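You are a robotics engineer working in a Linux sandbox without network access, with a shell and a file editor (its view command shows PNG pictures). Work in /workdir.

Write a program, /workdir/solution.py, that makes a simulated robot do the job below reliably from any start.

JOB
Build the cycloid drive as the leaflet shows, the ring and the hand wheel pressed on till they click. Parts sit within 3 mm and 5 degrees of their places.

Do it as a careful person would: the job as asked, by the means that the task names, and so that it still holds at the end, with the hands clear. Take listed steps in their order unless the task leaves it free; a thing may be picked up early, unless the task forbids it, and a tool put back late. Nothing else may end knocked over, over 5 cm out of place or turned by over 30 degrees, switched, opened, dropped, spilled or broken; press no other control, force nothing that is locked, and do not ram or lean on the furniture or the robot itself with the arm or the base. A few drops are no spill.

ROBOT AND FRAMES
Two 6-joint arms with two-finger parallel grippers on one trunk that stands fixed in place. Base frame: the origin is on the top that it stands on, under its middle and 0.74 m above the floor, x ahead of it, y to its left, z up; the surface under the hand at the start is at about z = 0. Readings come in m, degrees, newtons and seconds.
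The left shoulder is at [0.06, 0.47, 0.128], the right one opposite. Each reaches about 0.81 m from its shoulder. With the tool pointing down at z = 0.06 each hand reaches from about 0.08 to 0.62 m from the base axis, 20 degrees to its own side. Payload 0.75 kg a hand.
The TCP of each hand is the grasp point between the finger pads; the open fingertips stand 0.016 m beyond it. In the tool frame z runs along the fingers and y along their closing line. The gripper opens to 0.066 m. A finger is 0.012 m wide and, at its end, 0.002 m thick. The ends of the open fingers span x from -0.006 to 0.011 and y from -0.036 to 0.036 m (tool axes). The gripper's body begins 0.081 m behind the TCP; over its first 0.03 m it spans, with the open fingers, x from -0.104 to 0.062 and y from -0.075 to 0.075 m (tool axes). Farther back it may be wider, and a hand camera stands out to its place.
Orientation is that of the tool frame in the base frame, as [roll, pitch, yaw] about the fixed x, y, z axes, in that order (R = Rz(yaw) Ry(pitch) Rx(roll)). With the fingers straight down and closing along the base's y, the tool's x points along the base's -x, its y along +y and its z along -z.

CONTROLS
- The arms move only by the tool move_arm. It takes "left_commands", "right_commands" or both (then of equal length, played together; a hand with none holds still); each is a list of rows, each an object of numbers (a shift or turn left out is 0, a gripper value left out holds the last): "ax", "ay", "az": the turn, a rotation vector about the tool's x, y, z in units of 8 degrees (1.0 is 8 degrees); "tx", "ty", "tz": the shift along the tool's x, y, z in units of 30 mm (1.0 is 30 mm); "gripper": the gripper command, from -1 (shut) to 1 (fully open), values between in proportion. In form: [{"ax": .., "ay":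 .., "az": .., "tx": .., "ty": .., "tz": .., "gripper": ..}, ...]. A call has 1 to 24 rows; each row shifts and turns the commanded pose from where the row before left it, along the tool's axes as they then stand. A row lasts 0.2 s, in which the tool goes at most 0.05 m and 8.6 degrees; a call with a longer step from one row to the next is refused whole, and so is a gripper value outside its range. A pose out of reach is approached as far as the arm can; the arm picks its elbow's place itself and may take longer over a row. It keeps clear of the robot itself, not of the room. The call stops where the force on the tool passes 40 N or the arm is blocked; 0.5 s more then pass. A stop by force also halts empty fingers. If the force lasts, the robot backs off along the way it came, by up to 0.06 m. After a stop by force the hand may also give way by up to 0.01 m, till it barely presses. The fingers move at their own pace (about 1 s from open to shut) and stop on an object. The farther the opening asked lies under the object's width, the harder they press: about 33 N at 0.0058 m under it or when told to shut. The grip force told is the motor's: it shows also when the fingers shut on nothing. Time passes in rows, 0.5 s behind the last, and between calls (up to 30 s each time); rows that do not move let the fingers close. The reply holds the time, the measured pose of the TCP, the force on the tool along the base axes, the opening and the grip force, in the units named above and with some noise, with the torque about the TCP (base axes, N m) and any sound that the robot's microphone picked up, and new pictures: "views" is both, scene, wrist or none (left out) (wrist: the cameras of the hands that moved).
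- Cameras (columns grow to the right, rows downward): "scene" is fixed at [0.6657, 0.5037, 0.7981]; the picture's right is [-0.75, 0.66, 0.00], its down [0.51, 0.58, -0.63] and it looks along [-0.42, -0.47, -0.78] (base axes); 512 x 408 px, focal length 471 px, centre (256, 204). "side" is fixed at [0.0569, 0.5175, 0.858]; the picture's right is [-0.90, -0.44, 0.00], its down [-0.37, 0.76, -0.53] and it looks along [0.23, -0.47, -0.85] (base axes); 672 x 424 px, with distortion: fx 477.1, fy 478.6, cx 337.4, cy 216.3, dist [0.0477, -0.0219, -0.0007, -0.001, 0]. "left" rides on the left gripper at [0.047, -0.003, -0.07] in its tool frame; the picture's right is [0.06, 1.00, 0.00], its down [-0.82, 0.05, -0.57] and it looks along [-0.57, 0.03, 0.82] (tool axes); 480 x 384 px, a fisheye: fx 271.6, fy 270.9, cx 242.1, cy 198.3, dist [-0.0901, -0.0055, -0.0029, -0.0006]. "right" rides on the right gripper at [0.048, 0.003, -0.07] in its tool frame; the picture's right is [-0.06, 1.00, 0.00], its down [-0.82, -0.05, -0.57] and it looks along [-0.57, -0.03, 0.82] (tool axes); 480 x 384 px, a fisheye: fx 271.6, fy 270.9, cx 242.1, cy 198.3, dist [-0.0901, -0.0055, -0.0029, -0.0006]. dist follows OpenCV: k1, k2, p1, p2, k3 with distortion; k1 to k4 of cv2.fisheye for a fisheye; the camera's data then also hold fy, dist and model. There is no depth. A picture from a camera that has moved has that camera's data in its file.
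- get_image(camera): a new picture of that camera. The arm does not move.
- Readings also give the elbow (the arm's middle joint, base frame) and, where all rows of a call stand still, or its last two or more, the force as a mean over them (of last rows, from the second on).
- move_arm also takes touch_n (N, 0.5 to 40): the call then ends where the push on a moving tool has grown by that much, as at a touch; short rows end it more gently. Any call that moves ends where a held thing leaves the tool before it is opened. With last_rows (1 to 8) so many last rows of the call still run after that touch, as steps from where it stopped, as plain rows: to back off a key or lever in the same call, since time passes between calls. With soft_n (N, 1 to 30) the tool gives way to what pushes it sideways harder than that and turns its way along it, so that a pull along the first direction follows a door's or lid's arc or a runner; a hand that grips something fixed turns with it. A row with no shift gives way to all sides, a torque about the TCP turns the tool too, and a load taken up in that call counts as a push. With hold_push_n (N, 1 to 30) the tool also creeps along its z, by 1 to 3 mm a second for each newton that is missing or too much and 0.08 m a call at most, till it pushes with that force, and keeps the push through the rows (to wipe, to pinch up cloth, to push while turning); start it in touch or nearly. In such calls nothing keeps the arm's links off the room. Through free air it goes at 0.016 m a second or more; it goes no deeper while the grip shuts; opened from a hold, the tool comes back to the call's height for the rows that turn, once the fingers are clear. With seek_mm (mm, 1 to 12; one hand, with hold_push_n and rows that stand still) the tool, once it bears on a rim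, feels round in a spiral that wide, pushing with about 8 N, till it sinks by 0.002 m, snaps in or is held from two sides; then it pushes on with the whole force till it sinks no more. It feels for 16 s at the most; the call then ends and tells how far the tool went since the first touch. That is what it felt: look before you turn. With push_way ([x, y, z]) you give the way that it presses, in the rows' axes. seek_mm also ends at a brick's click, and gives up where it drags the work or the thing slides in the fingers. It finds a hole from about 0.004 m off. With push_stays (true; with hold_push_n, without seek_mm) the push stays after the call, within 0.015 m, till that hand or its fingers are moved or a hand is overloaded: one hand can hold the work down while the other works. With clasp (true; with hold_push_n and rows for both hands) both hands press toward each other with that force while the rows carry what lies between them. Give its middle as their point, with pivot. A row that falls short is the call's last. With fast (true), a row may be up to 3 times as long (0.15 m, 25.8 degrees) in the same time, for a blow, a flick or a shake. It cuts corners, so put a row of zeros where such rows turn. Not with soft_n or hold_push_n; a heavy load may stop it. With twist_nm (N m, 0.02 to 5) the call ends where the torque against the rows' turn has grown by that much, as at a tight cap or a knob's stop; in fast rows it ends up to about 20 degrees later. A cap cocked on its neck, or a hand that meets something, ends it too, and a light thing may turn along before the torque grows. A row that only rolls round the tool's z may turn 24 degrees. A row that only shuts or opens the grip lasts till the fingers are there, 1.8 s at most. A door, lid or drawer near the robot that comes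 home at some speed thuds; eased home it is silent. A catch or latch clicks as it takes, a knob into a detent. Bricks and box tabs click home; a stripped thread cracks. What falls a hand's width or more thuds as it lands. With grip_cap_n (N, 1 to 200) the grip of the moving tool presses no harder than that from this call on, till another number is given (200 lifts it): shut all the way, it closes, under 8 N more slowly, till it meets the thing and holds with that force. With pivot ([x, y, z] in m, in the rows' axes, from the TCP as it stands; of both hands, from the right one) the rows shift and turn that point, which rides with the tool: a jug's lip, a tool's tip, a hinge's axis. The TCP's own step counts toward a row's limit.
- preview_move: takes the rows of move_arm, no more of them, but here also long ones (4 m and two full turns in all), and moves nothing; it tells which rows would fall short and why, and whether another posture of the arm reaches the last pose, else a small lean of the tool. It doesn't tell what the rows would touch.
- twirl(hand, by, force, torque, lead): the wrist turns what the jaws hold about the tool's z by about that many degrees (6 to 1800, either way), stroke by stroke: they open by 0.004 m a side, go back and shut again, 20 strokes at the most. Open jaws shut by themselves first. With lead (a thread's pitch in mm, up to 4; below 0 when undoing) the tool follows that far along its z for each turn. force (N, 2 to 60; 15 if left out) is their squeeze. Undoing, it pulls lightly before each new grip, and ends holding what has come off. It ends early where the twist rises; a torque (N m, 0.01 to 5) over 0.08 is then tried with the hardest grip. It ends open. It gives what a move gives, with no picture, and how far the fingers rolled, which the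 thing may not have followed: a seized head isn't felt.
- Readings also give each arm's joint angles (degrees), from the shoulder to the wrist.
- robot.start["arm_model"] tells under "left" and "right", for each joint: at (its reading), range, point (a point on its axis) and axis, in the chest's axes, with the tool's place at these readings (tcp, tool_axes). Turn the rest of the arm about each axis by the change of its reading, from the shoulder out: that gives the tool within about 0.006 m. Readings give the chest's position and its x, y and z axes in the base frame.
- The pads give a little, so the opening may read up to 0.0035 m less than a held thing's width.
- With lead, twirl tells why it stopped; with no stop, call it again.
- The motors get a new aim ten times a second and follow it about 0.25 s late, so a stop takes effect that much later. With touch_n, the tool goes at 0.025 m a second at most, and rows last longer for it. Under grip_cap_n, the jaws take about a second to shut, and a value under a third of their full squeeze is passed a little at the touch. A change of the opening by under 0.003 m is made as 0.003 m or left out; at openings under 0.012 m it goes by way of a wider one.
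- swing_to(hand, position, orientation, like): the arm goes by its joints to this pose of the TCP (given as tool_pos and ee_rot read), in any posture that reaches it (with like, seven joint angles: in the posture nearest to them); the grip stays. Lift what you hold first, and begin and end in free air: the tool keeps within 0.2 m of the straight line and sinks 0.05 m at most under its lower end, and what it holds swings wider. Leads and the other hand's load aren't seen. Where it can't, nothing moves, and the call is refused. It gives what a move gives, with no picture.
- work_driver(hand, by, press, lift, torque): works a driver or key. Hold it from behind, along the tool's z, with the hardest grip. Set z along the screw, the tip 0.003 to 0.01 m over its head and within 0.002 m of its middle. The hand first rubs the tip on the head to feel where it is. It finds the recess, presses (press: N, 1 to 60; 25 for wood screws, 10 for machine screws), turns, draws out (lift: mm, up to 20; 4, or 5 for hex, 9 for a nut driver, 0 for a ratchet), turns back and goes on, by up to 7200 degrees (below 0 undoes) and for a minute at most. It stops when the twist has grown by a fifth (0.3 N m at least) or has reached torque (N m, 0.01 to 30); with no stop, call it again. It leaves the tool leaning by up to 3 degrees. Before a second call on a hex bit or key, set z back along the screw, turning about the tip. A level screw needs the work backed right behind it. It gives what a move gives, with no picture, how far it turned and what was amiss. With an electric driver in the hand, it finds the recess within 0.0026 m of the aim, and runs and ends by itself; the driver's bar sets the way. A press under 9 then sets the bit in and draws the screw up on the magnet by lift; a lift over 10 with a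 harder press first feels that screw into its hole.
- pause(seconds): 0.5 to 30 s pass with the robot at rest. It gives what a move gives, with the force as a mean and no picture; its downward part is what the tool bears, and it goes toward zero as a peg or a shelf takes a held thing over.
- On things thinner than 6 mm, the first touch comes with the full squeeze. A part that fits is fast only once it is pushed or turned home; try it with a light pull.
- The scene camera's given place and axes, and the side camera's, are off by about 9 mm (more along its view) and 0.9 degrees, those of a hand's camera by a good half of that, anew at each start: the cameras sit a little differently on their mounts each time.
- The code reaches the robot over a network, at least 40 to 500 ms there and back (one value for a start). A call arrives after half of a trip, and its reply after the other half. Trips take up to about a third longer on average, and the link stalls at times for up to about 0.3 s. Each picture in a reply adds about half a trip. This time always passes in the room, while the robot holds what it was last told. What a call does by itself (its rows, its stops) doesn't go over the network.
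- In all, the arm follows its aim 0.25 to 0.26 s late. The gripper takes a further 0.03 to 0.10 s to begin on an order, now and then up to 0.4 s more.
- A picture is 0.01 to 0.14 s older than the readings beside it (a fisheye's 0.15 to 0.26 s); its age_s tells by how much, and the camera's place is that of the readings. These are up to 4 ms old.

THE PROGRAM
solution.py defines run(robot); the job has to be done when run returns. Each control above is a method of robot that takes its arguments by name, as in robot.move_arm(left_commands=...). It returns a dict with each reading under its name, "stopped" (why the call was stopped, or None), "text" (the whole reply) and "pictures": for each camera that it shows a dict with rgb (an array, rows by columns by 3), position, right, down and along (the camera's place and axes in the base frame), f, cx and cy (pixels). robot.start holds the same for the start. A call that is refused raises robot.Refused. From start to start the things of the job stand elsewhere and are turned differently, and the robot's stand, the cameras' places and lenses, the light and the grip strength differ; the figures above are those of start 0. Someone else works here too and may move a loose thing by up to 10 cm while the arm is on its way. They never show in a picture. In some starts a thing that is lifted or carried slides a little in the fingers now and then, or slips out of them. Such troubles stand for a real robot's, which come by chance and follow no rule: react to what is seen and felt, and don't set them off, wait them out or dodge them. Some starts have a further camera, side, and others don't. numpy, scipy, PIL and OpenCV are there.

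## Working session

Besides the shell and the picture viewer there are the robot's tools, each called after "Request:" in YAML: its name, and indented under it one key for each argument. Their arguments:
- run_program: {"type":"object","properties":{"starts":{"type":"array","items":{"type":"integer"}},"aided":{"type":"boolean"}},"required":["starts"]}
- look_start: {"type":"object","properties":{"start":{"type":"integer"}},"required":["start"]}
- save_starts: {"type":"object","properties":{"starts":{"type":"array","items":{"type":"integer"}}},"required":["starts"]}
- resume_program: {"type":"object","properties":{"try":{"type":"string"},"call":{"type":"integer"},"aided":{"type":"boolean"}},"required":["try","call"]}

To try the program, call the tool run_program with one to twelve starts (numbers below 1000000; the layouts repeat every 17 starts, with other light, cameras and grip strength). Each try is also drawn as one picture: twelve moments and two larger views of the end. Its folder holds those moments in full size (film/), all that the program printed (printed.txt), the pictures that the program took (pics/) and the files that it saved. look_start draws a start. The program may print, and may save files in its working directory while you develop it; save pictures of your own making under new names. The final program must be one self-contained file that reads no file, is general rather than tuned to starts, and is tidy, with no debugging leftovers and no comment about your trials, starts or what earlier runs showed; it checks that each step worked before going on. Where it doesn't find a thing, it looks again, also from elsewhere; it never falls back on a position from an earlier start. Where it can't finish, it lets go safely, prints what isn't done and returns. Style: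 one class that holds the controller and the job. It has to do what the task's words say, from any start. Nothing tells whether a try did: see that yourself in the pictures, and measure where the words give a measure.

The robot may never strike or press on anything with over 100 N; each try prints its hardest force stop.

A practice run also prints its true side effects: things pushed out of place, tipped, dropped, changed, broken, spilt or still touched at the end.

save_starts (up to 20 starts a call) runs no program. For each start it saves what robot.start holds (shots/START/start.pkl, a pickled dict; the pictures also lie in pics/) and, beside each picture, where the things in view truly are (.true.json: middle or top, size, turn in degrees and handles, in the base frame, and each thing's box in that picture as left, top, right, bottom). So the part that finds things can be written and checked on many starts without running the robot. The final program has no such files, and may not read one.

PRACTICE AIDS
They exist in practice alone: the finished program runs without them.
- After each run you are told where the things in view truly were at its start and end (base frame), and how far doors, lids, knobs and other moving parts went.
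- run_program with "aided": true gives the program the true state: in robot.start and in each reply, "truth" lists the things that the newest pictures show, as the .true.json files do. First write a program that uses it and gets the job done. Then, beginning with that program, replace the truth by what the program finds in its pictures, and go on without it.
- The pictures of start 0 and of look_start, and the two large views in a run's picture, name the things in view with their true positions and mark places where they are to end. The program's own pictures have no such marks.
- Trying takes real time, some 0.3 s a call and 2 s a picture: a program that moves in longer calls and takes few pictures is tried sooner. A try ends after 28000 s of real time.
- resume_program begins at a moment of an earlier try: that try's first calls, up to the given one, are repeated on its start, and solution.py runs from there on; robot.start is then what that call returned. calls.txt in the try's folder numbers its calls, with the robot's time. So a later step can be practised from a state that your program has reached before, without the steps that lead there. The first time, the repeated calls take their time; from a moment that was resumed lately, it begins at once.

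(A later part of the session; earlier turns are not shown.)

```bash
cd /workdir; wc -l dev/p*.py dev/hooks.py; cat dev/p1_tools.py
```

```text
   435 dev/p1_tools.py
   308 dev/p2_parts.py
   515 dev/p3_class.py
   587 dev/p4_job.py
    26 dev/pecks.py
    33 dev/plan_test.py
    13 dev/plot.py
   126 dev/hooks.py
  2043 total
"""Builds the cycloid drive with two soft arms, guided by the cameras on the hands.

The joint readings are off by degrees, so each arm is first calibrated from pictures of its
own fingers and of the drive's base. Every part is then found by its colour, measured by its
edges on the table and again in the hand, lowered into place and looked at once more.
Lengths are in metres and angles in radians; only the shapes are drawn in millimetres.
"""
from itertools import product
from types import SimpleNamespace as Record

import cv2
import numpy as np
from scipy.spatial import ConvexHull
from scipy.spatial.transform import Rotation

MM = 1e-3
DEG = np.pi / 180
TURN = 2 * np.pi
HANDS = ('left', 'right')


# ---------------------------------------------------------------- poses

def pose(shift=(0, 0, 0), turn=(0, 0, 0)):
    T = np.eye(4)
    T[:3, :3] = cv2.Rodrigues(np.array(turn, float))[0]
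    T[:3, 3] = shift
    return T


def flat(x=0., y=0., yaw=0., z=0.):
    return pose((x, y, z), (0, 0, yaw))


def raised(T, height):
    return pose((0, 0, height)) @ T


def inv(T):
    back = np.eye(4)
    back[:3, :3] = T[:3, :3].T
    back[:3, 3] = -T[:3, :3].T @ T[:3, 3]
    return back


def twist(x):
    return pose(x[:3], x[3:6])


def untwist(T):
    return np.r_[T[:3, 3], Rotation.from_matrix(T[:3, :3]).as_rotvec()]


def carry(T, points):
    return np.asarray(points) @ T[:3, :3].T + T[:3, 3]


def yaw_of(T):
    return np.arctan2(T[1, 0], T[0, 0])


def tilt_of(T):
    return np.arccos(min(T[2, 2], 1.))


def wrap(angle, period=TURN):
    return (angle + period / 2) % period - period / 2


def turned_like(T, other, period):
    """Of the poses in which a thing looks as it does at T, the one turned most like the other."""
    turn = yaw_of(other) - yaw_of(T)
    return T @ flat(yaw=turn - wrap(turn, period) if period else turn)


def apart(A, B):
    return np.linalg.norm(A[:2, 3] - B[:2, 3])


def spread(level, height, tilt, yaw):
    """Covariance of a pose from its standard deviations in millimetres and degrees."""
    return np.diag(np.square([level * MM, level * MM, height * MM, tilt * DEG, tilt * DEG, yaw * DEG]))


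# ---------------------------------------------------------------- arms

SHOULDER = {'left': np.array([0.06, 0.47, 0.128]), 'right': np.array([0.06, -0.47, 0.128])}
UPPER_ARM, FOREARM, HAND = np.array([0.05955, 0, 0.3]), 0.3, 0.19975
JOINT_LOW = np.array([-150, -70, 30, -80, 12, -166]) * DEG
JOINT_HIGH = np.array([150, 66, 170, 80, 120, 166]) * DEG
REACH = 0.592                       # longest distance from shoulder to wrist that is used
DEAD_BAND = np.array([0.2, 1.0, 0.4, 0.13, 0.2, 0.2]) * DEG
STIFFNESS = np.array([43, 265, 227, 10.4, 37, 10.4])   # of the motors, in N m per radian
LAG = np.array([0.13, 0.08, 0.08, 0.17, 0.18, 0.17]) - 0.08     # seconds by which joints trail the quickest
DOWN = pose(turn=(0, np.pi, 0))
FULL_GAP = 0.066
TIP = np.array([0.0043, 0, 0.016])  # middle of the fingertips in the tool frame


def about_z(a):
    c, s = np.cos(a), np.sin(a)
    return np.array([[c, -s, 0], [s, c, 0], [0, 0, 1]])


def about_y(a):
    c, s = np.cos(a), np.sin(a)
    return np.array([[c, 0, s], [0, 1, 0], [-s, 0, c]])


def chain(hand, q):
    """Pose of the tool, and for each joint its axis and a point on it."""
    waist = about_z(q[0])
    upper = waist @ about_y(q[1])
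    fore = upper @ about_y(q[2])
    rolled = fore @ about_z(q[3])
    bent = rolled @ about_y(q[4])
    shoulder = SHOULDER[hand]
    elbow = shoulder + upper @ UPPER_ARM
    wrist = elbow + fore[:, 2] * FOREARM
    T = np.eye(4)
    T[:3, :3] = bent @ about_z(q[5])
    T[:3, 3] = wrist + bent[:, 2] * HAND
    axes = np.array([waist[:, 2], waist[:, 1], waist[:, 1], fore[:, 2], rolled[:, 1], bent[:, 2]])
    return T, axes, np.array([shoulder, shoulder, elbow, wrist, wrist, wrist])


def wrist_of(hand, T):
    return T[:3, 3] - T[:3, 2] * HAND - SHOULDER[hand]


def joints_for(hand, T):
    wrist, upper = wrist_of(hand, T), np.linalg.norm(UPPER_ARM)
    crook = np.arctan2(UPPER_ARM[0], UPPER_ARM[2])
    bend = np.arccos(np.clip((wrist @ wrist - upper ** 2 - FOREARM ** 2) / (2 * upper * FOREARM), -1, 1))
    waist = np.arctan2(wrist[1], wrist[0])
    lean = (np.arctan2(np.hypot(wrist[0], wrist[1]), wrist[2]) - crook
            - np.arctan2(FOREARM * np.sin(bend), upper + FOREARM * np.cos(bend)))
    M = (about_z(waist) @ about_y(lean + bend + crook)).T @ T[:3, :3]
    return np.array([waist, lean, bend + crook, np.arctan2(M[1, 2], M[0, 2]),
                     np.arccos(np.clip(M[2, 2], -1, 1)), np.arctan2(M[2, 1], -M[2, 0])])


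def joint_effects(hand, q, point):
    """Shift of a point and turn of the tool per unit of each joint, as a 6 x 6 matrix."""
    _, axes, pivots = chain(hand, q)
    return np.vstack([np.cross(axes, point - pivots).T, axes.T])


def misreading(hand, q):
    """Maps an arm's 12 error terms (6 offsets, 6 for sag under its weight) to joint errors."""
    T, axes, pivots = chain(hand, q)
    levers = ((1, pivots[3] - pivots[1]), (2, pivots[3] - pivots[2]), (3, 0.1 * T[:3, 2]),
              (4, 0.1 * T[:3, 2]), (3, 0.1 * T[:3, 0]), (4, 0.1 * T[:3, 0]))
    sag = np.zeros((6, 6))
    for i, (joint, lever) in enumerate(levers):
        sag[joint, i] = axes[joint, 1] * lever[0] - axes[joint, 0] * lever[1]
    return np.hstack([np.eye(6), sag])


def friction(hand, q):
    """For each joint, the middle and half width of the range of command offsets that leave it at rest."""
    out = np.hypot(*(chain(hand, q)[2][3] - SHOULDER[hand])[:2])
    return np.c_[np.array([0, -2.85, -1.1, 0, 0, 0]) * out * DEG, DEAD_BAND + np.eye(6)[1] * 2 * (out - 0.35) * DEG]


def read_pose(reply, hand):
    turn = Rotation.from_euler('xyz', reply[hand + '_ee_rot'], degrees=True)
    return pose(reply[hand + '_tool_pos'], turn.as_rotvec())


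def row_between(A, B):
    step = untwist(inv(A) @ B) / np.repeat([30 * MM, 8 * DEG], 3)
    return dict(zip(('tx', 'ty', 'tz', 'ax', 'ay', 'az'), map(float, step)))


# ---------------------------------------------------------------- cameras

def view_of(picture):
    T = pose(picture['position'])
    T[:3, :3] = Rotation.from_matrix(np.array([picture['right'], picture['down'], picture['along']]).T).as_matrix()
    return Record(rgb=picture['rgb'].astype(np.float32), T=T, hand=None, colours=None,
                  f=np.array([picture['f'], picture.get('fy', picture['f'])]),
                  c=np.array([picture['cx'], picture['cy']]),
                  dist=np.array(picture.get('dist', np.zeros(5))), fisheye=picture.get('model') == 'fisheye')


def project(view, P):
    """Pixels of points given in the camera's frame."""
    k = view.dist
    if view.fisheye:
        r = np.maximum(np.hypot(P[..., 0], P[..., 1]), 1e-9)
        angle = np.minimum(np.arctan2(r, P[..., 2]), 1.3)
        s = angle * angle
        xy = P[..., :2] * (angle * (1 + s * (k[0] + s * (k[1] + s * (k[2] + s * k[3])))) / r)[..., None]
    else:
        xy = P[..., :2] / np.maximum(P[..., 2:], 1e-3)
        x, y = xy[..., 0], xy[..., 1]
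        s = np.minimum(x * x + y * y, 1.)
        gain = 1 + s * (k[0] + s * (k[1] + s * k[4]))
        xy = np.stack([x * gain + 2 * k[2] * x * y + k[3] * (s + 2 * x * x),
                       y * gain + k[2] * (s + 2 * y * y) + 2 * k[3] * x * y], -1)
    return xy * view.f + view.c


def in_picture(view, uv):
    inside = (uv > 3).all(-1) & (uv < np.array(view.rgb.shape[1::-1]) - 4).all(-1)
    return inside & (np.linalg.norm(uv - view.c, axis=-1) < 0.9 * view.f[0]) if view.fisheye else inside


def sample(image, uv, how=cv2.INTER_LINEAR):
    uv = np.asarray(uv, np.float32)
    return cv2.remap(image, uv[..., 0], uv[..., 1], how, borderMode=cv2.BORDER_REPLICATE)


def behind(planes, points, eye):
    """Which points a convex solid, given by its planes, hides from the eye."""
    at_point = points @ planes[:, :3].T + planes[:, 3]
    change = planes[:, :3] @ eye + planes[:, 3] - at_point
    crossing = -at_point / np.where(abs(change) < 1e-12, 1e-12, change)
    enters = np.where(change < 0, crossing, 0).max(-1).clip(0)
    leaves = np.where(change >= 0, crossing, 1).min(-1).clip(None, 1)
    return enters < leaves


# ---------------------------------------------------------------- shapes

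# Weights of red, green and blue that make a thing brighter than what lies round it.
LIGHT, DARK, WHITE = (.33, .34, .33), (-.33, -.34, -.33), (.5, -.2, .6)
RED, YELLOW, BLUE, GREEN = (.6, -1, .4), (.5, .2, -.7), (-.6, -.1, .7), (-.45, .9, -.45)


def circle(radius, x=0., y=0.):
    angles = np.linspace(0, TURN, int(np.clip(radius * 4, 16, 120)), endpoint=False)
    return np.c_[x + radius * np.cos(angles), y + radius * np.sin(angles)]


def round_of(count, radius, start=0.):
    return [(radius * np.cos(a), radius * np.sin(a)) for a in start + np.arange(count) * TURN / count]


def polygon(corners, step=3.):
    corners = np.array(corners, float)
    return np.vstack([np.linspace(a, b, max(1, int(np.linalg.norm(b - a) / step)), endpoint=False)
                      for a, b in zip(corners, np.roll(corners, -1, 0))])


def cycloid(pins, radius, roller, throw):
    t = np.linspace(0, TURN, 150, endpoint=False)
    lean = np.arctan2(np.sin((1 - pins) * t), radius / (throw * pins) - np.cos((1 - pins) * t))
    rim = radius * np.exp(1j * t) - roller * np.exp(1j * (t + lean)) - throw * np.exp(1j * pins * t)
    return np.c_[rim.real, rim.imag]


def knob(lobes, radius, depth):
    t = np.linspace(0, TURN, 12 * lobes, endpoint=False)
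    return (radius - depth * np.cos(lobes * t))[:, None] * np.c_[np.cos(t), np.sin(t)]


def spoke(angle, length, root, tip):
    """An arm that tapers from the half width root, 12 mm out, to a round end of radius tip."""
    side = np.linspace(12 - 1j * root, length - 1j * tip, 10, endpoint=False)
    rim = np.r_[side, length + tip * np.exp(1j * np.linspace(-np.pi / 2, np.pi / 2, 11)), side[::-1].conj()]
    rim = rim * np.exp(1j * angle)
    return np.c_[rim.real, rim.imag]


def prism(loops, foot, top, hue=None, edges='tcbv'):
    """A solid along z from an outline and its holes. Of its edges those named are looked for: the
    silhouette at t the top, b the foot and v the sides; the top's near rim, c by shade or s by hue;
    with o, only where no other solid of the shape lies behind them."""
    loops = [loops[0]] + [loop[::-1] for loop in loops[1:]]
    corner = loops[0].min(0) - 1
    plan = np.zeros(np.ceil((loops[0].max(0) + 1 - corner) * 5).astype(int)[::-1] + 1, np.uint8)
    cv2.fillPoly(plan, [np.round((loop - corner) * 80).astype(np.int32) for loop in loops], 1, shift=4)
    along = np.vstack([np.roll(loop, -1, 0) - np.roll(loop, 1, 0) for loop in loops])
    along /= np.linalg.norm(along, axis=1)[:, None]
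    zero = np.zeros(len(along))
    return Record(points=np.c_[np.vstack(loops) * MM, zero], along=np.c_[along, zero],
                  out=np.c_[along[:, 1], -along[:, 0], zero], rim=len(loops[0]), foot=foot * MM, top=top * MM,
                  plan=plan, corner=corner * MM, hue=hue, edges=edges if hue else '')


def covers(solid, xy):
    ij = np.round((xy - solid.corner) * 5000).astype(int)
    rows, columns = solid.plan.shape
    return solid.plan[ij[..., 1].clip(0, rows - 1), ij[..., 0].clip(0, columns - 1)] > 0


def inside(shape, points):
    """Which points lie in the shape or under it."""
    return np.any([covers(solid, points[:, :2]) & (points[:, 2] < solid.top) for solid in shape], 0)


def hidden(shape, points, eye):
    """Which points the shape hides from the eye."""
    hit = np.zeros(len(points), bool)
    way = (eye - points) / np.linalg.norm(eye - points, axis=1)[:, None]
    climb = np.copysign(abs(way[:, 2:]).clip(1e-6), way[:, 2:])
    for solid in shape:
        enters, leaves = np.sort(([solid.foot, solid.top] - points[:, 2:]) / climb).clip(0.35 * MM).T
        steps = np.linspace(enters, np.minimum(leaves, enters + 0.05), 12)
        hit |= covers(solid, points[:, :2] + steps[..., None] * way[:, :2]).any(0) & (enters < leaves)
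    return hit


def edges_of(shape, eye):
    """The shape's edges as the eye sees them: rows of point, direction, outward way and hue."""
    rows, up = [], np.array([0, 0, 1.])
    for solid in shape:
        facing = ((eye - solid.points) * solid.out).sum(1)
        near, over, under = facing > 0, eye[2] > solid.top, eye[2] < solid.foot
        endwise = up * (not over)
        own = [np.zeros((0, 12))]
        for edge, chosen, z, out, hue in (('t', near != over, solid.top, solid.out + endwise, solid.hue),
                                          ('c', near & over, solid.top, solid.out, LIGHT),
                                          ('s', near & over, solid.top, solid.out, solid.hue),
                                          ('b', near != under, solid.foot, solid.out - endwise, solid.hue)):
            if edge in solid.edges:
                own.append(np.c_[solid.points + z * up, solid.along, out, np.tile(hue, (len(near), 1))][chosen])
        if 'v' in solid.edges:
            here, then = facing[:solid.rim], np.roll(facing[:solid.rim], -1)
            for i in np.nonzero(here * then < 0)[0]:
                share = here[i] / (here[i] - then[i])
                point = (1 - share) * solid.points[i] + share * solid.points[(i + 1) % solid.rim]
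                own += [np.r_[point + z * up, up, solid.out[i], solid.hue][None]
                        for z in np.arange(solid.foot + 1.5 * MM, solid.top - MM, 1.5 * MM)]
        own = np.vstack(own)
        if 'o' in solid.edges:
            beside = own[:, :3] + 0.3 * MM * own[:, 6:9]
            backed = hidden([other for other in shape if other is not solid], beside, 2 * beside - eye)
            own = own[~backed | (((eye - own[:, :3]) * own[:, 6:9]).sum(1) > 5 * MM)]
        rows.append(own)
    rows = np.vstack(rows)
    return rows[~hidden(shape, rows[:, :3] + 0.4 * MM * rows[:, 6:9], eye)]


def finger_edges(gap):
    """The outline of both fingers in the tool frame, in rows like those of edges_of."""
    lines = (((-0.12, 0, 16), (-16.7, 4.54, -30), (-1, -1, 0), np.linspace(0.04, 1, 24)),
             ((9.73, 1.74, 16), (16.5, 16.45, -18), (1, 1, 1), np.linspace(0.04, 1, 24)),
             ((9.73, 0, 16), (-0.12, 0, 16), (0, -1, 1), np.linspace(0.15, 0.85, 6)))
    rows = []
    for side, (start, end, out, shares) in product((-1, 1), lines):
        mirror, way = np.array([1, side, 1]), np.subtract(end, start)
        rows += [np.r_[((start + share * way) * MM + [0, gap / 2 - 0.09 * MM, 0]) * mirror,
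                       way / np.linalg.norm(way) * mirror, out * mirror, DARK] for share in shares]
    return np.array(rows)


# One finger as two convex solids, with y counted outward from the face of its tip.
FINGER = [np.array(corners) * MM for corners in (
    [(-0.6, -0.3, 16.4), (10.2, -0.3, 16.4), (-0.6, 2.3, 16.4), (10.2, 2.3, 16.4), (17.5, 3, -18), (17.5, 17.5, -18),
     (-13, 17.5, -18), (-31, 7.5, -66), (-31, 34, -66), (17.5, 7.5, -66), (17.5, 34, -66)],
    [(x, y, z) for x in (-10, 18) for y, z in ((12, -18), (17.5, -18), (60, -52), (60, -81), (12, -81))])]
FINGER_PLANES = [np.unique(ConvexHull(corners).equations.round(7), axis=0) for corners in FINGER]


def behind_fingers(points, eye, gap):
    """Which points, given like the eye in the tool frame, the fingers hide."""
    hit = np.zeros(points.shape[:-1], bool)
    for side, planes in product((-1, 1), FINGER_PLANES):
        mirror, shift = np.array([1, side, 1]), np.array([0, gap / 2, 0])
        hit |= behind(planes, points * mirror - shift, eye * mirror - shift)
    return hit


# ---------------------------------------------------------------- fitting a shape to a picture

def find_edges(view, edges, T, span):
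    """For each edge point: where the picture has it, the direction across it and its contrast."""
    P, along, out, hue = np.hsplit(edges, 4)
    uv = project(view, carry(T, P))
    along = project(view, carry(T, P + 1e-4 * along)) - uv
    along /= np.linalg.norm(along, axis=1)[:, None] + 1e-12
    across = np.c_[along[:, 1], -along[:, 0]]
    across *= np.sign(((project(view, carry(T, P + 1e-4 * out)) - uv) * across).sum(1))[:, None]
    per_pixel = 2 if span < 6 else 1
    offsets = np.arange(-span - 2, span + 2.01, 1 / per_pixel)
    line = uv[:, None] + offsets[:, None] * across[:, None]
    profile = sum(sample(view.rgb, line + k * along[:, None], cv2.INTER_CUBIC) for k in (-1, 0, 1)) / 3
    profile = (profile * hue[:, None]).sum(2)
    slope = (profile[:, :-2 * per_pixel] - profile[:, 2 * per_pixel:]) / 2
    slope = np.maximum(slope, -0.5 * slope)     # shade can reverse an edge's contrast
    before, middle, after = slope[:, :-2], slope[:, 1:-1], slope[:, 2:]
    offsets = offsets[per_pixel + 1:-per_pixel - 1]
    peaks = np.where((middle >= before) & (middle > after), middle, 0)
    best = np.arange(len(P)), (peaks * np.exp(-0.5 * (offsets / span) ** 2)).argmax(1)
    fraction = 0.5 * (before - after)[best] / np.minimum((before - 2 * middle + after)[best], -1e-6)
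    return uv + across * (offsets[best[1]] + fraction.clip(-1, 1) / per_pixel)[:, None], across, peaks[best]


def fit_pose(view, outline, guess, covariance, spans):
    """Fits a thing's pose in the camera's frame to the edges that outline(pose) gives.

    Besides the pose it returns the share of edges found and what the picture alone says:
    a twist x of that pose costs |root @ x + rest|^2. A seventh unknown takes up blur's bias."""
    prior = np.zeros((7, 7))
    prior[:6, :6], prior[6, 6] = np.linalg.inv(covariance), 1 / 0.25 ** 2
    T, bias = guess, 0.
    for span in spans:
        edges = outline(T)
        if len(edges) < 14:
            return None
        found, across, contrast = find_edges(view, edges, T, span)
        scale = max(0.45, span / 5)
        for _ in range(4):
            P = carry(T, edges[:, :3])
            uv = project(view, P)
            miss = ((uv - found) * across).sum(1) + bias
            pull = np.stack([((project(view, P + 1e-5 * axis) - uv) * across).sum(1) / 1e-5 for axis in T[:3, :3].T], 1)
            J = np.c_[pull, np.cross(edges[:, :3], pull), np.ones(len(P))]
            weight = (contrast > 3) * contrast / (contrast + 6) / (1 + (miss / scale) ** 2) / (1.3 * scale) ** 2
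            H, g = J.T @ (weight[:, None] * J), J.T @ (weight * miss)
            step = -np.linalg.solve(H + prior, g + prior @ np.r_[untwist(inv(guess) @ T), bias])
            T, bias = T @ twist(step), bias + step[6]
    g = g + H @ step
    share = H[:6, 6] / (H[6, 6] + prior[6, 6])
    values, vectors = np.linalg.eigh(H[:6, :6] - np.outer(share, H[6, :6]))
    values = np.sqrt(values.clip(1e-3))
    good = (contrast > 3) & (abs(miss) < 1)
    return Record(T=T, edges=edges, good=good, share=good.mean(), root=values[:, None] * vectors.T,
                  rest=vectors.T @ (g[:6] - share * (g[6] + prior[6, 6] * bias)) / values)


def edge_scores(view, edges, T, shifts, blur):
    """How well the edges suit the picture under each of the shifts, given in the thing's frame."""
    _, across, _ = find_edges(view, edges, T, 1)
    image = cv2.GaussianBlur(view.rgb, (0, 0), blur)
    uv = project(view, carry(T, edges[:, :3] + shifts[:, None]))
    step = sample(image, uv - 1.5 * blur * across) - sample(image, uv + 1.5 * blur * across)
    return np.tanh((step * edges[:, 9:]).sum(2) / 25).mean(1)


def lattice(*axes):
    return np.stack(np.meshgrid(*axes, indexing='ij'), -1).reshape(-1, len(axes))
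```

```bash
cd /workdir; cat dev/p2_parts.py
```

```text
# ---------------------------------------------------------------- the parts

PINS = round_of(7, 45)
PLATE, PIN_TOP, THROW = 10, 36, 3.5
SHAFT = prism([circle(6)], 10, 40.6, RED, 'tvso')


def pin(radius, top, x=0., y=0.):
    return [prism([circle(radius - 0.07, x, y)], top - 1.3, top - 0.3, LIGHT, 'tc'),
            prism([circle(radius, x, y)], PLATE, top - 1.3, DARK, 'b')]


def ramp(value, low, high):
    return ((value - low) / (high - low)).clip(0, 1)


# Colour tests on the logarithms of red/green, blue/green and brightness, relative to the table.
def is_dark(red, blue, light):
    return ramp(-light, 0.2, 0.4) * ramp(red + blue, -0.04, 0.08) * ramp(-abs(red - blue), -0.4, -0.25)


def is_white(red, blue, light):
    return ramp(red + blue, 0.02, 0.16) * ramp(light, -0.2, 0.05) * ramp(-abs(red - blue), -0.3, -0.2)


def is_red(red, blue, light):
    return ramp(red, 0.4, 0.7) * ramp(blue, -0.6, -0.4)


def is_yellow(red, blue, light):
    return ramp(-blue, 0.4, 0.7) * ramp(red, -0.1, 0.1)


def is_green(red, blue, light):
    return ramp(-red, 0.15, 0.35) * ramp(-blue, 0.1, 0.3)


def is_blue(red, blue, light):
    return ramp(blue - red, 0.5, 0.9)


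def is_bluish(red, blue, light):
    return ramp(blue - red, 0.08, 0.35) * ramp(blue, 0.05, 0.2)


def holds(point, turns, start=0.):
    return [(*point, start + i * TURN / turns) for i in range(turns)]


# What is known of each kind of part, in its own frame, whose origin lies under its axis:
#   period  the turn after which it looks the same (0: any)
#   lies    the height of its foot where it is found
#   bands   the height of its middle, the radii between which its colour is, and those where it is not
#   holds   places of the fingertips, each with a turn of the hand
#   width   the gap of the fingers that hold it; play: how much more they open to pass over it
#   leeway  how far off the fingers may be as they pass over it
#   seat    x and z of its place on the base
#   gates   heights of its foot at which it threads onto something, each with a shift in x and a leeway
KINDS = {kind.name: kind for kind in (
    Record(name='base', period=TURN, radius=88, height=PIN_TOP, lies=0, colour=is_dark, bands=(9, 0, 58, 90, 100),
           shape=[prism([polygon([(-62, -62), (62, -62), (62, 62), (-62, 62)])], 3.3, PLATE, DARK, 'tb')]
           + pin(2.5, 30) + [solid for x, y in PINS for solid in pin(3.5, PIN_TOP, x, y)]),
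    Record(name='roller', period=0, radius=8, height=18, lies=0, colour=is_white, bands=(16, 4, 8, 12, 18),
           shape=[prism([circle(7.88), circle(4.2)], 0, 17.8, WHITE, 'tc')],
           holds=holds((0, 0, 6), 24), width=16, play=12, leeway=1.2, seat=(0, PLATE), gates=[(PIN_TOP, 0, 0.45)]),
    Record(name='cam', period=TURN, radius=13, height=42, lies=0, colour=is_red, bands=(18, 0, 6, 26, 32),
           shape=[prism([circle(9.6, THROW)], 0.5, 10, RED, 'tbv'), SHAFT],
           holds=holds((0, 0, 27), 24), width=12, play=14, leeway=1.2, seat=(0, PLATE), gates=[(30, 0, 0.4)]),
    Record(name='bearing', period=0, radius=16, height=10, lies=0, colour=is_bluish, bands=(10, 11, 15, 19, 25),
           shape=[prism([circle(16), circle(10)], 0, 9.6), prism([circle(14.5), circle(11.5)], 9.6, 10, BLUE, 'ts')],
           holds=holds((0, 0, 4), 24), width=32, play=10, leeway=1.2, seat=(THROW, PLATE),
           gates=[(52, -2.5, 1.2), (20, 0, 0.35)]),
    Record(name='disc', period=TURN / 6, radius=40, height=10, lies=9, colour=is_yellow, bands=(17, 18, 34, 47, 55),
           shape=[prism([cycloid(7, 45, 8.35, THROW), circle(16.2)]
                        + [circle(6.8, *at) for at in round_of(6, 26.5, 30 * DEG)], 0.4, 10, YELLOW, 'tcb')],
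           holds=holds((0, 0, 5.8), 6), width=44, play=6.5, leeway=0.45, seat=(THROW, PLATE),
           gates=[(28, 0, 0.5), (20, 0, 0.35)]),
    Record(name='flange', period=TURN / 3, radius=33, height=27, lies=0, colour=is_blue, bands=(22, 7, 13, 40, 46),
           shape=[prism([circle(12.8), circle(6.5)], 14.6, 26.5, BLUE, 'tc')]
           + [prism([spoke(a * DEG, 26.5, 8.5, 6.5)], 8.5, 14.6, BLUE, 'tb') for a in (30, 150, 270)],
           holds=holds((0, 0, 18), 24), width=26, play=12, leeway=1.2, seat=(0, 11.5), gates=[(44, 0, 0.35)]),
    Record(name='ring', period=TURN / 7, radius=54, height=6, lies=9, colour=is_green, bands=(14, 38, 52, 60, 67),
           shape=[prism([circle(53.9), circle(36.4)] + [circle(4.15, *at) for at in PINS], 0.3, 6, GREEN, 'tcb')],
           holds=[(x, y, 0.8, np.arctan2(y, x) + side * TURN / 4)
                  for x, y in round_of(7, 45, TURN / 14) for side in (-1, 1)],
           width=17.5, play=10, leeway=1, seat=(0, 28), gates=[(PIN_TOP, 0, 0.4)]),
    Record(name='wheel', period=TURN / 8, radius=20, height=18, lies=0, colour=is_dark, bands=(12, 0, 16, 27, 33),
           shape=[prism([knob(8, 18.8, 0.94)], 4, 16.8, DARK, 'tb')],
           holds=holds((0, 0, 5.5), 8), width=37, play=12, leeway=1, seat=(0, 40), gates=[(52, 0, 0.35)]))}
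BASE, ROLLER, CAM, BEARING, DISC, FLANGE, RING, WHEEL = KINDS.values()
PARTS = (ROLLER, CAM, BEARING, DISC, FLANGE, RING, WHEEL)       # in the leaflet's order

# Shapes that suit certain views better: a roller in the hand or fallen over, the cam sunk in its
# bearing, and the end of its shaft as a landmark on the base.
WHOLE_ROLLER = [prism([circle(7.88), circle(4.2)], 0.4, 17.8, WHITE, 'tcbv')]
SUNK_CAM = [prism([circle(9.7, THROW)], 9, 10, RED, 'ts'), SHAFT]
SHAFT_END = [prism([circle(6)], 40, 50.6, RED, 'tv')]


def whole(kind):
    return WHOLE_ROLLER if kind is ROLLER else kind.shape


def bulk(kind):
    """Points that fill a part."""
    across = np.linspace(-kind.radius, kind.radius, 15)
    points = lattice(across, across, np.arange(1, kind.height, 2.5)) * MM
    return points[np.any([inside([solid], points) & (points[:, 2] > solid.foot) for solid in kind.shape], 0)]


def top_of(kind, T):
    """The greatest height of a part at this pose."""
    return T[2, 3] + (max(kind.height * T[2, 2], 0) + kind.radius * np.sin(tilt_of(T))) * MM


def in_place(kind, T):
    """Whether a part with this pose relative to its seat sits there. The cam's turn is put right later."""
    turn = abs(wrap(yaw_of(T), kind.period)) if kind.period else 0
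    return (np.hypot(*T[:2, 3]) < 2.5 * MM and abs(T[2, 3]) < 3.5 * MM and tilt_of(T) < 5 * DEG
            and turn < (15 if kind is CAM else 6) * DEG)


def postures(kind):
    """The ways in which a fallen part may lie, as poses about its middle."""
    tilts = ((0, 1), (12, 6), (25, 10), (40, 12)) + ((65, 12), (90, 24)) * (kind.height > kind.radius / 2)
    spins = np.linspace(0, kind.period, int(kind.period * kind.radius / 9) + 1, endpoint=False)
    return [flat(yaw=way) @ pose(turn=(0, tilt * DEG, 0)) @ flat(yaw=spin - way, z=-kind.height * MM / 2)
            for tilt, count in tilts for way in np.arange(count) * TURN / count for spin in spins]


# The leaflet's stand, seen from the middle of its front edge: width, depth, height, lean of its face.
LEAFLET = Record(width=0.42, depth=0.193, height=0.265, lean=0.55)
TABLE = np.array([[-0.14, -0.56], [0.62, 0.56]])    # the part of the table within reach
ASIDE = 0.575                                       # farther to the side than this there may be a wall


def behind_leaflet(points):
    """Signed distances of points, given in the leaflet's frame, from the five planes that bound it."""
    return points @ LEAFLET_PLANES[:, :3].T + LEAFLET_PLANES[:, 3]


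LEAFLET_PLANES = np.array([np.array([-1, 0, LEAFLET.lean, 0]) / np.hypot(1, LEAFLET.lean), [1, 0, 0, -LEAFLET.depth],
                           [0, 1, 0, -LEAFLET.width / 2], [0, -1, 0, -LEAFLET.width / 2], [0, 0, 1, -LEAFLET.height]])

# Points on the bulk of a hand, and balls (x, y, z, radius) round the post between the arms.
HAND_BULK = np.vstack([lattice([-0.104, -0.05, 0, 0.062], [-0.075, 0, 0.075], [-0.081, -0.12]),
                       lattice([-0.14], [-0.03, 0.03], [-0.11, -0.16]), lattice([-0.04, 0.04], [-0.04, 0.04], [-0.2]),
                       [(0.06, 0, -0.06)]])
POST = np.array([(0, 0, 0.0, 0.046), (0, 0, 0.025, 0.046), (0, 0, 0.06, 0.04)]
                + [(-0.45 * (z - 0.07), 0, z, 0.028) for z in np.arange(0.09, 0.5, 0.03)])

# Where a hand surveys the table: bearing and distance from its shoulder, and its lean away from it.
STATIONS = ((20, 0.3, 10), (55, 0.42, 10), (78, 0.42, 10), (92, 0.3, -3), (120, 0.21, -20), (70, 0.24, -18), (30, 0.2, -20))

# Level offsets with which a tight fit is tried in turn.
PECKS = [(0, 0)] * 3 + round_of(4, 0.6 * MM) + [(0, 0)] + round_of(6, 1.1 * MM, 0.5) + round_of(6, 1.7 * MM)

LEANS = np.array([0, 7, -7, 14, -14, 21, -21]) * DEG
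STEEP_LEANS = np.array([28, -28, 35, -35, 42, -42]) * DEG
OVERHEAD = 8 * DEG      # from this lean on the camera looks along the cam's shaft and can't tell its turn


def grasp(hold, lean):
    """The tool's pose in a part's frame, leaning about the closing line of the fingers."""
    x, y, z, yaw = hold
    return flat(x * MM, y * MM, yaw, z * MM) @ pose(turn=(0, lean, 0)) @ DOWN @ pose(-TIP)


def finger_points(gap):
    ridge = np.array([(0, 2, 16), (10, 2, 16), (-6, 9, 0), (13, 9, 0), (-13, 17, -18), (17, 17, -18),
                      (0, 35, -32), (0, 55, -48)]) * MM + [0, gap / 2, 0]
    return np.vstack([ridge, ridge * [1, -1, 1]])


def finger_bulk(gap):
    """Points that fill the lower part of both fingers."""
    points = lattice(np.arange(-12.5, 18, 2.5), np.arange(0, 18, 2), np.arange(-17, 17, 3)) * MM
    points = points[(np.c_[points, np.ones(len(points))] @ FINGER_PLANES[0].T).max(1) < 0.3 * MM] + [0, gap / 2, 0]
    return np.vstack([points, points * [1, -1, 1]])


# ---------------------------------------------------------------- finding things by colour

def colours_at(view, points):
    """Colour logarithms where the points (rows by columns) appear, and which of them are in sight."""
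    if view.colours is None:
        image = np.log(cv2.GaussianBlur(view.rgb, (0, 0), 0.8) + 10)
        view.colours = np.dstack([image[..., 0] - image[..., 1], image[..., 2] - image[..., 1], image.mean(2)])
        top = lattice(np.arange(-0.05, 0.45, 0.01), np.arange(-0.4, 0.4, 0.01), [0])
        colours, seen = colours_at(view, top[None])
        table = colours[:, seen].T
        if len(table) > 20:
            table = table[table[:, 2] >= np.percentile(table[:, 2], 30)]
            table = table[table[:, :2].sum(1) <= np.percentile(table[:, :2].sum(1), 70)]
            view.colours -= np.median(table, 0)
    P = carry(inv(view.T), points)
    uv = project(view, P)
    seen = in_picture(view, uv) & (P[..., 2] > 0.02)
    if view.hand:
        seen[seen] = ~behind_fingers(carry(view.mount, P[seen]), view.mount[:3, 3], view.gap - 2 * MM)
    return np.moveaxis(sample(view.colours, uv), -1, 0), seen


def spots(views, kind, area, leaflet=None, lift=0.):
    """Places within the area where the views have the kind's colour in its size: rows of score, x, y."""
    level, *radii = np.array(kind.bands) * MM
    step = max(1.5 * MM, radii[1] / 14)
    xs, ys = (np.arange(low - radii[3], high + radii[3], step) for low, high in area.T)
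    points = lattice(xs, ys, [level + lift]).reshape(len(xs), len(ys), 3)
    match, sight = np.zeros((2, len(xs), len(ys)), np.float32)
    for view in views:
        colours, seen = colours_at(view, points)
        eye = view.T[:3, 3]
        seen &= np.linalg.norm(points[..., :2] - eye[:2], axis=2) < 1.5 * eye[2]
        if leaflet is not None:
            seen[seen] = ~behind(LEAFLET_PLANES, carry(inv(leaflet), points[seen]), carry(inv(leaflet), eye))
        match += kind.colour(*colours) * seen
        sight += seen
    grid = np.arange(-int(radii[3] / step), int(radii[3] / step) + 1) * step
    distance = np.hypot(grid[:, None], grid)
    score = 0
    for sign, inner, outer, least in ((1, *radii[:2], 0.6), (-1, *radii[2:], 0.35)):
        band = ((distance >= inner) & (distance <= outer)).astype(np.float32)
        sums = [cv2.filter2D(image, -1, band / band.sum(), borderType=cv2.BORDER_CONSTANT) for image in (match, sight)]
        score = score + np.where(sums[1] > least, sign * sums[0] / sums[1].clip(least), -1)
    score = score.astype(np.float32)
    peaks = (score >= cv2.dilate(score, np.ones((len(grid) // 2 | 1,) * 2))) & (score > 0.35)
    return distinct(np.c_[score[peaks], points[peaks][:, :2]], [], radii[2])


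def distinct(rows, known, least):
    """Of rows that begin with score, x and y, best first, those apart from better ones and from known places."""
    found = []
    for row in sorted(rows, key=lambda row: -row[0]):
        if all(np.linalg.norm(row[1:3] - place) > least for place in known + [other[1:3] for other in found]):
            found.append(row)
    return found


def against_leaflet(view, points, leaflet):
    """Which points a view has in front of the leaflet, whose pictures can pass for parts."""
    points, eye = carry(inv(leaflet), points), carry(inv(leaflet), view.T[:3, 3])
    return behind(LEAFLET_PLANES - [0, 0, 0, 0.005], eye + (points - eye) * eye[2] / (eye[2] - points[..., 2:]), eye)


def find_leaflet(views):
    """The pose of the leaflet's stand: where paper stands behind bare table in all the views."""
    half = LEAFLET.width / 2
    face = lattice([0], np.linspace(-half + 0.008, half - 0.008, 15), [0.008, 0.03, 0.07])
    face[:, 0] = LEAFLET.lean * face[:, 2]
    bare = np.vstack([lattice([-0.008, -0.03], np.linspace(-half, half, 15), [0]),
                      lattice([0, 0.02], [-half - 0.05, -half - 0.012, half + 0.012, half + 0.05], [0])])
    best = np.array([0.45, 0, 0])
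    for span in ((0.15, 0.2, 0.3), (0.024, 0.04, 0.08), (0.006, 0.01, 0.02)):
        tries = best + lattice(*(np.linspace(-s, s, n) for s, n in zip(span, (15, 11, 7))))
        points = np.stack([carry(flat(*at), np.vstack([face, bare])) for at in tries])
        score = 0
        for view in views:
            (red, blue, light), seen = colours_at(view, points)
            paper = np.tanh((red + blue - 0.08) / 0.04) * (abs(red + blue) < 0.3) * (light > -0.45) * seen
            score = score + paper[:, :len(face)].sum(1) - paper[:, len(face):].sum(1)
        best = tries[score.argmax()]
    return flat(*best)


def outline_in(view, shape, others=()):
    """Gives the shape's edges that the view shows at a pose; others, which may hide them, are
    (shape, pose, attached), with the pose in the shape's frame if attached, else in the camera's."""
    def outline(T):
        edges = edges_of(shape, inv(T)[:3, 3])
        P = carry(T, edges[:, :3] + 0.6 * MM * edges[:, 6:9])
        keep = in_picture(view, project(view, P))
        if view.hand:
            keep &= ~behind_fingers(carry(view.mount, P), view.mount[:3, 3], view.gap)
        for other, where, attached in others:
            back = inv(T @ where if attached else where)
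            keep &= ~hidden(other, carry(back, P), back[:3, 3])
        return edges[keep]
    return outline


def search(view, outline, guess, reach, turns):
    """The level shifts within reach and the turns of the guess whose edges suit the picture, best first."""
    shifts = lattice(*[np.linspace(-reach, reach, 13)] * 2, [0])
    blur = max(1, reach / 9 * view.f[0] / np.linalg.norm(guess[:3, 3]))
    found = []
    for turn in turns:
        T = guess @ flat(yaw=turn)
        edges = outline(T)
        if len(edges) >= 14:
            scores = edge_scores(view, edges, T, shifts, blur)
            found.append((scores.max(), T @ pose(shifts[scores.argmax()])))
    return [T for _, T in sorted(found, key=lambda entry: -entry[0])]


# ---------------------------------------------------------------- calibration

ARM_TERMS = 18      # 6 joint offsets, 6 terms of sag, 6 for the camera's mount
ARM_DOUBT = np.r_[np.array([1.5, 1.5, 1.5, 3, 3, 3]) * DEG, [0.04] * 6, [5 * MM] * 3, [0.45 * DEG] * 3]
UNMODELLED = spread(0.4, 0.5, 0.2, 0.12)


def sighting(fit, doubt):
    """Weights and offset of a fit's residual, allowing for a further doubt about the pose."""
    soften = np.linalg.inv(np.linalg.cholesky(np.eye(6) + fit.root @ doubt @ fit.root.T))
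    return Record(T=fit.T, root=soften @ fit.root, rest=soften @ fit.rest, settled=False)
```

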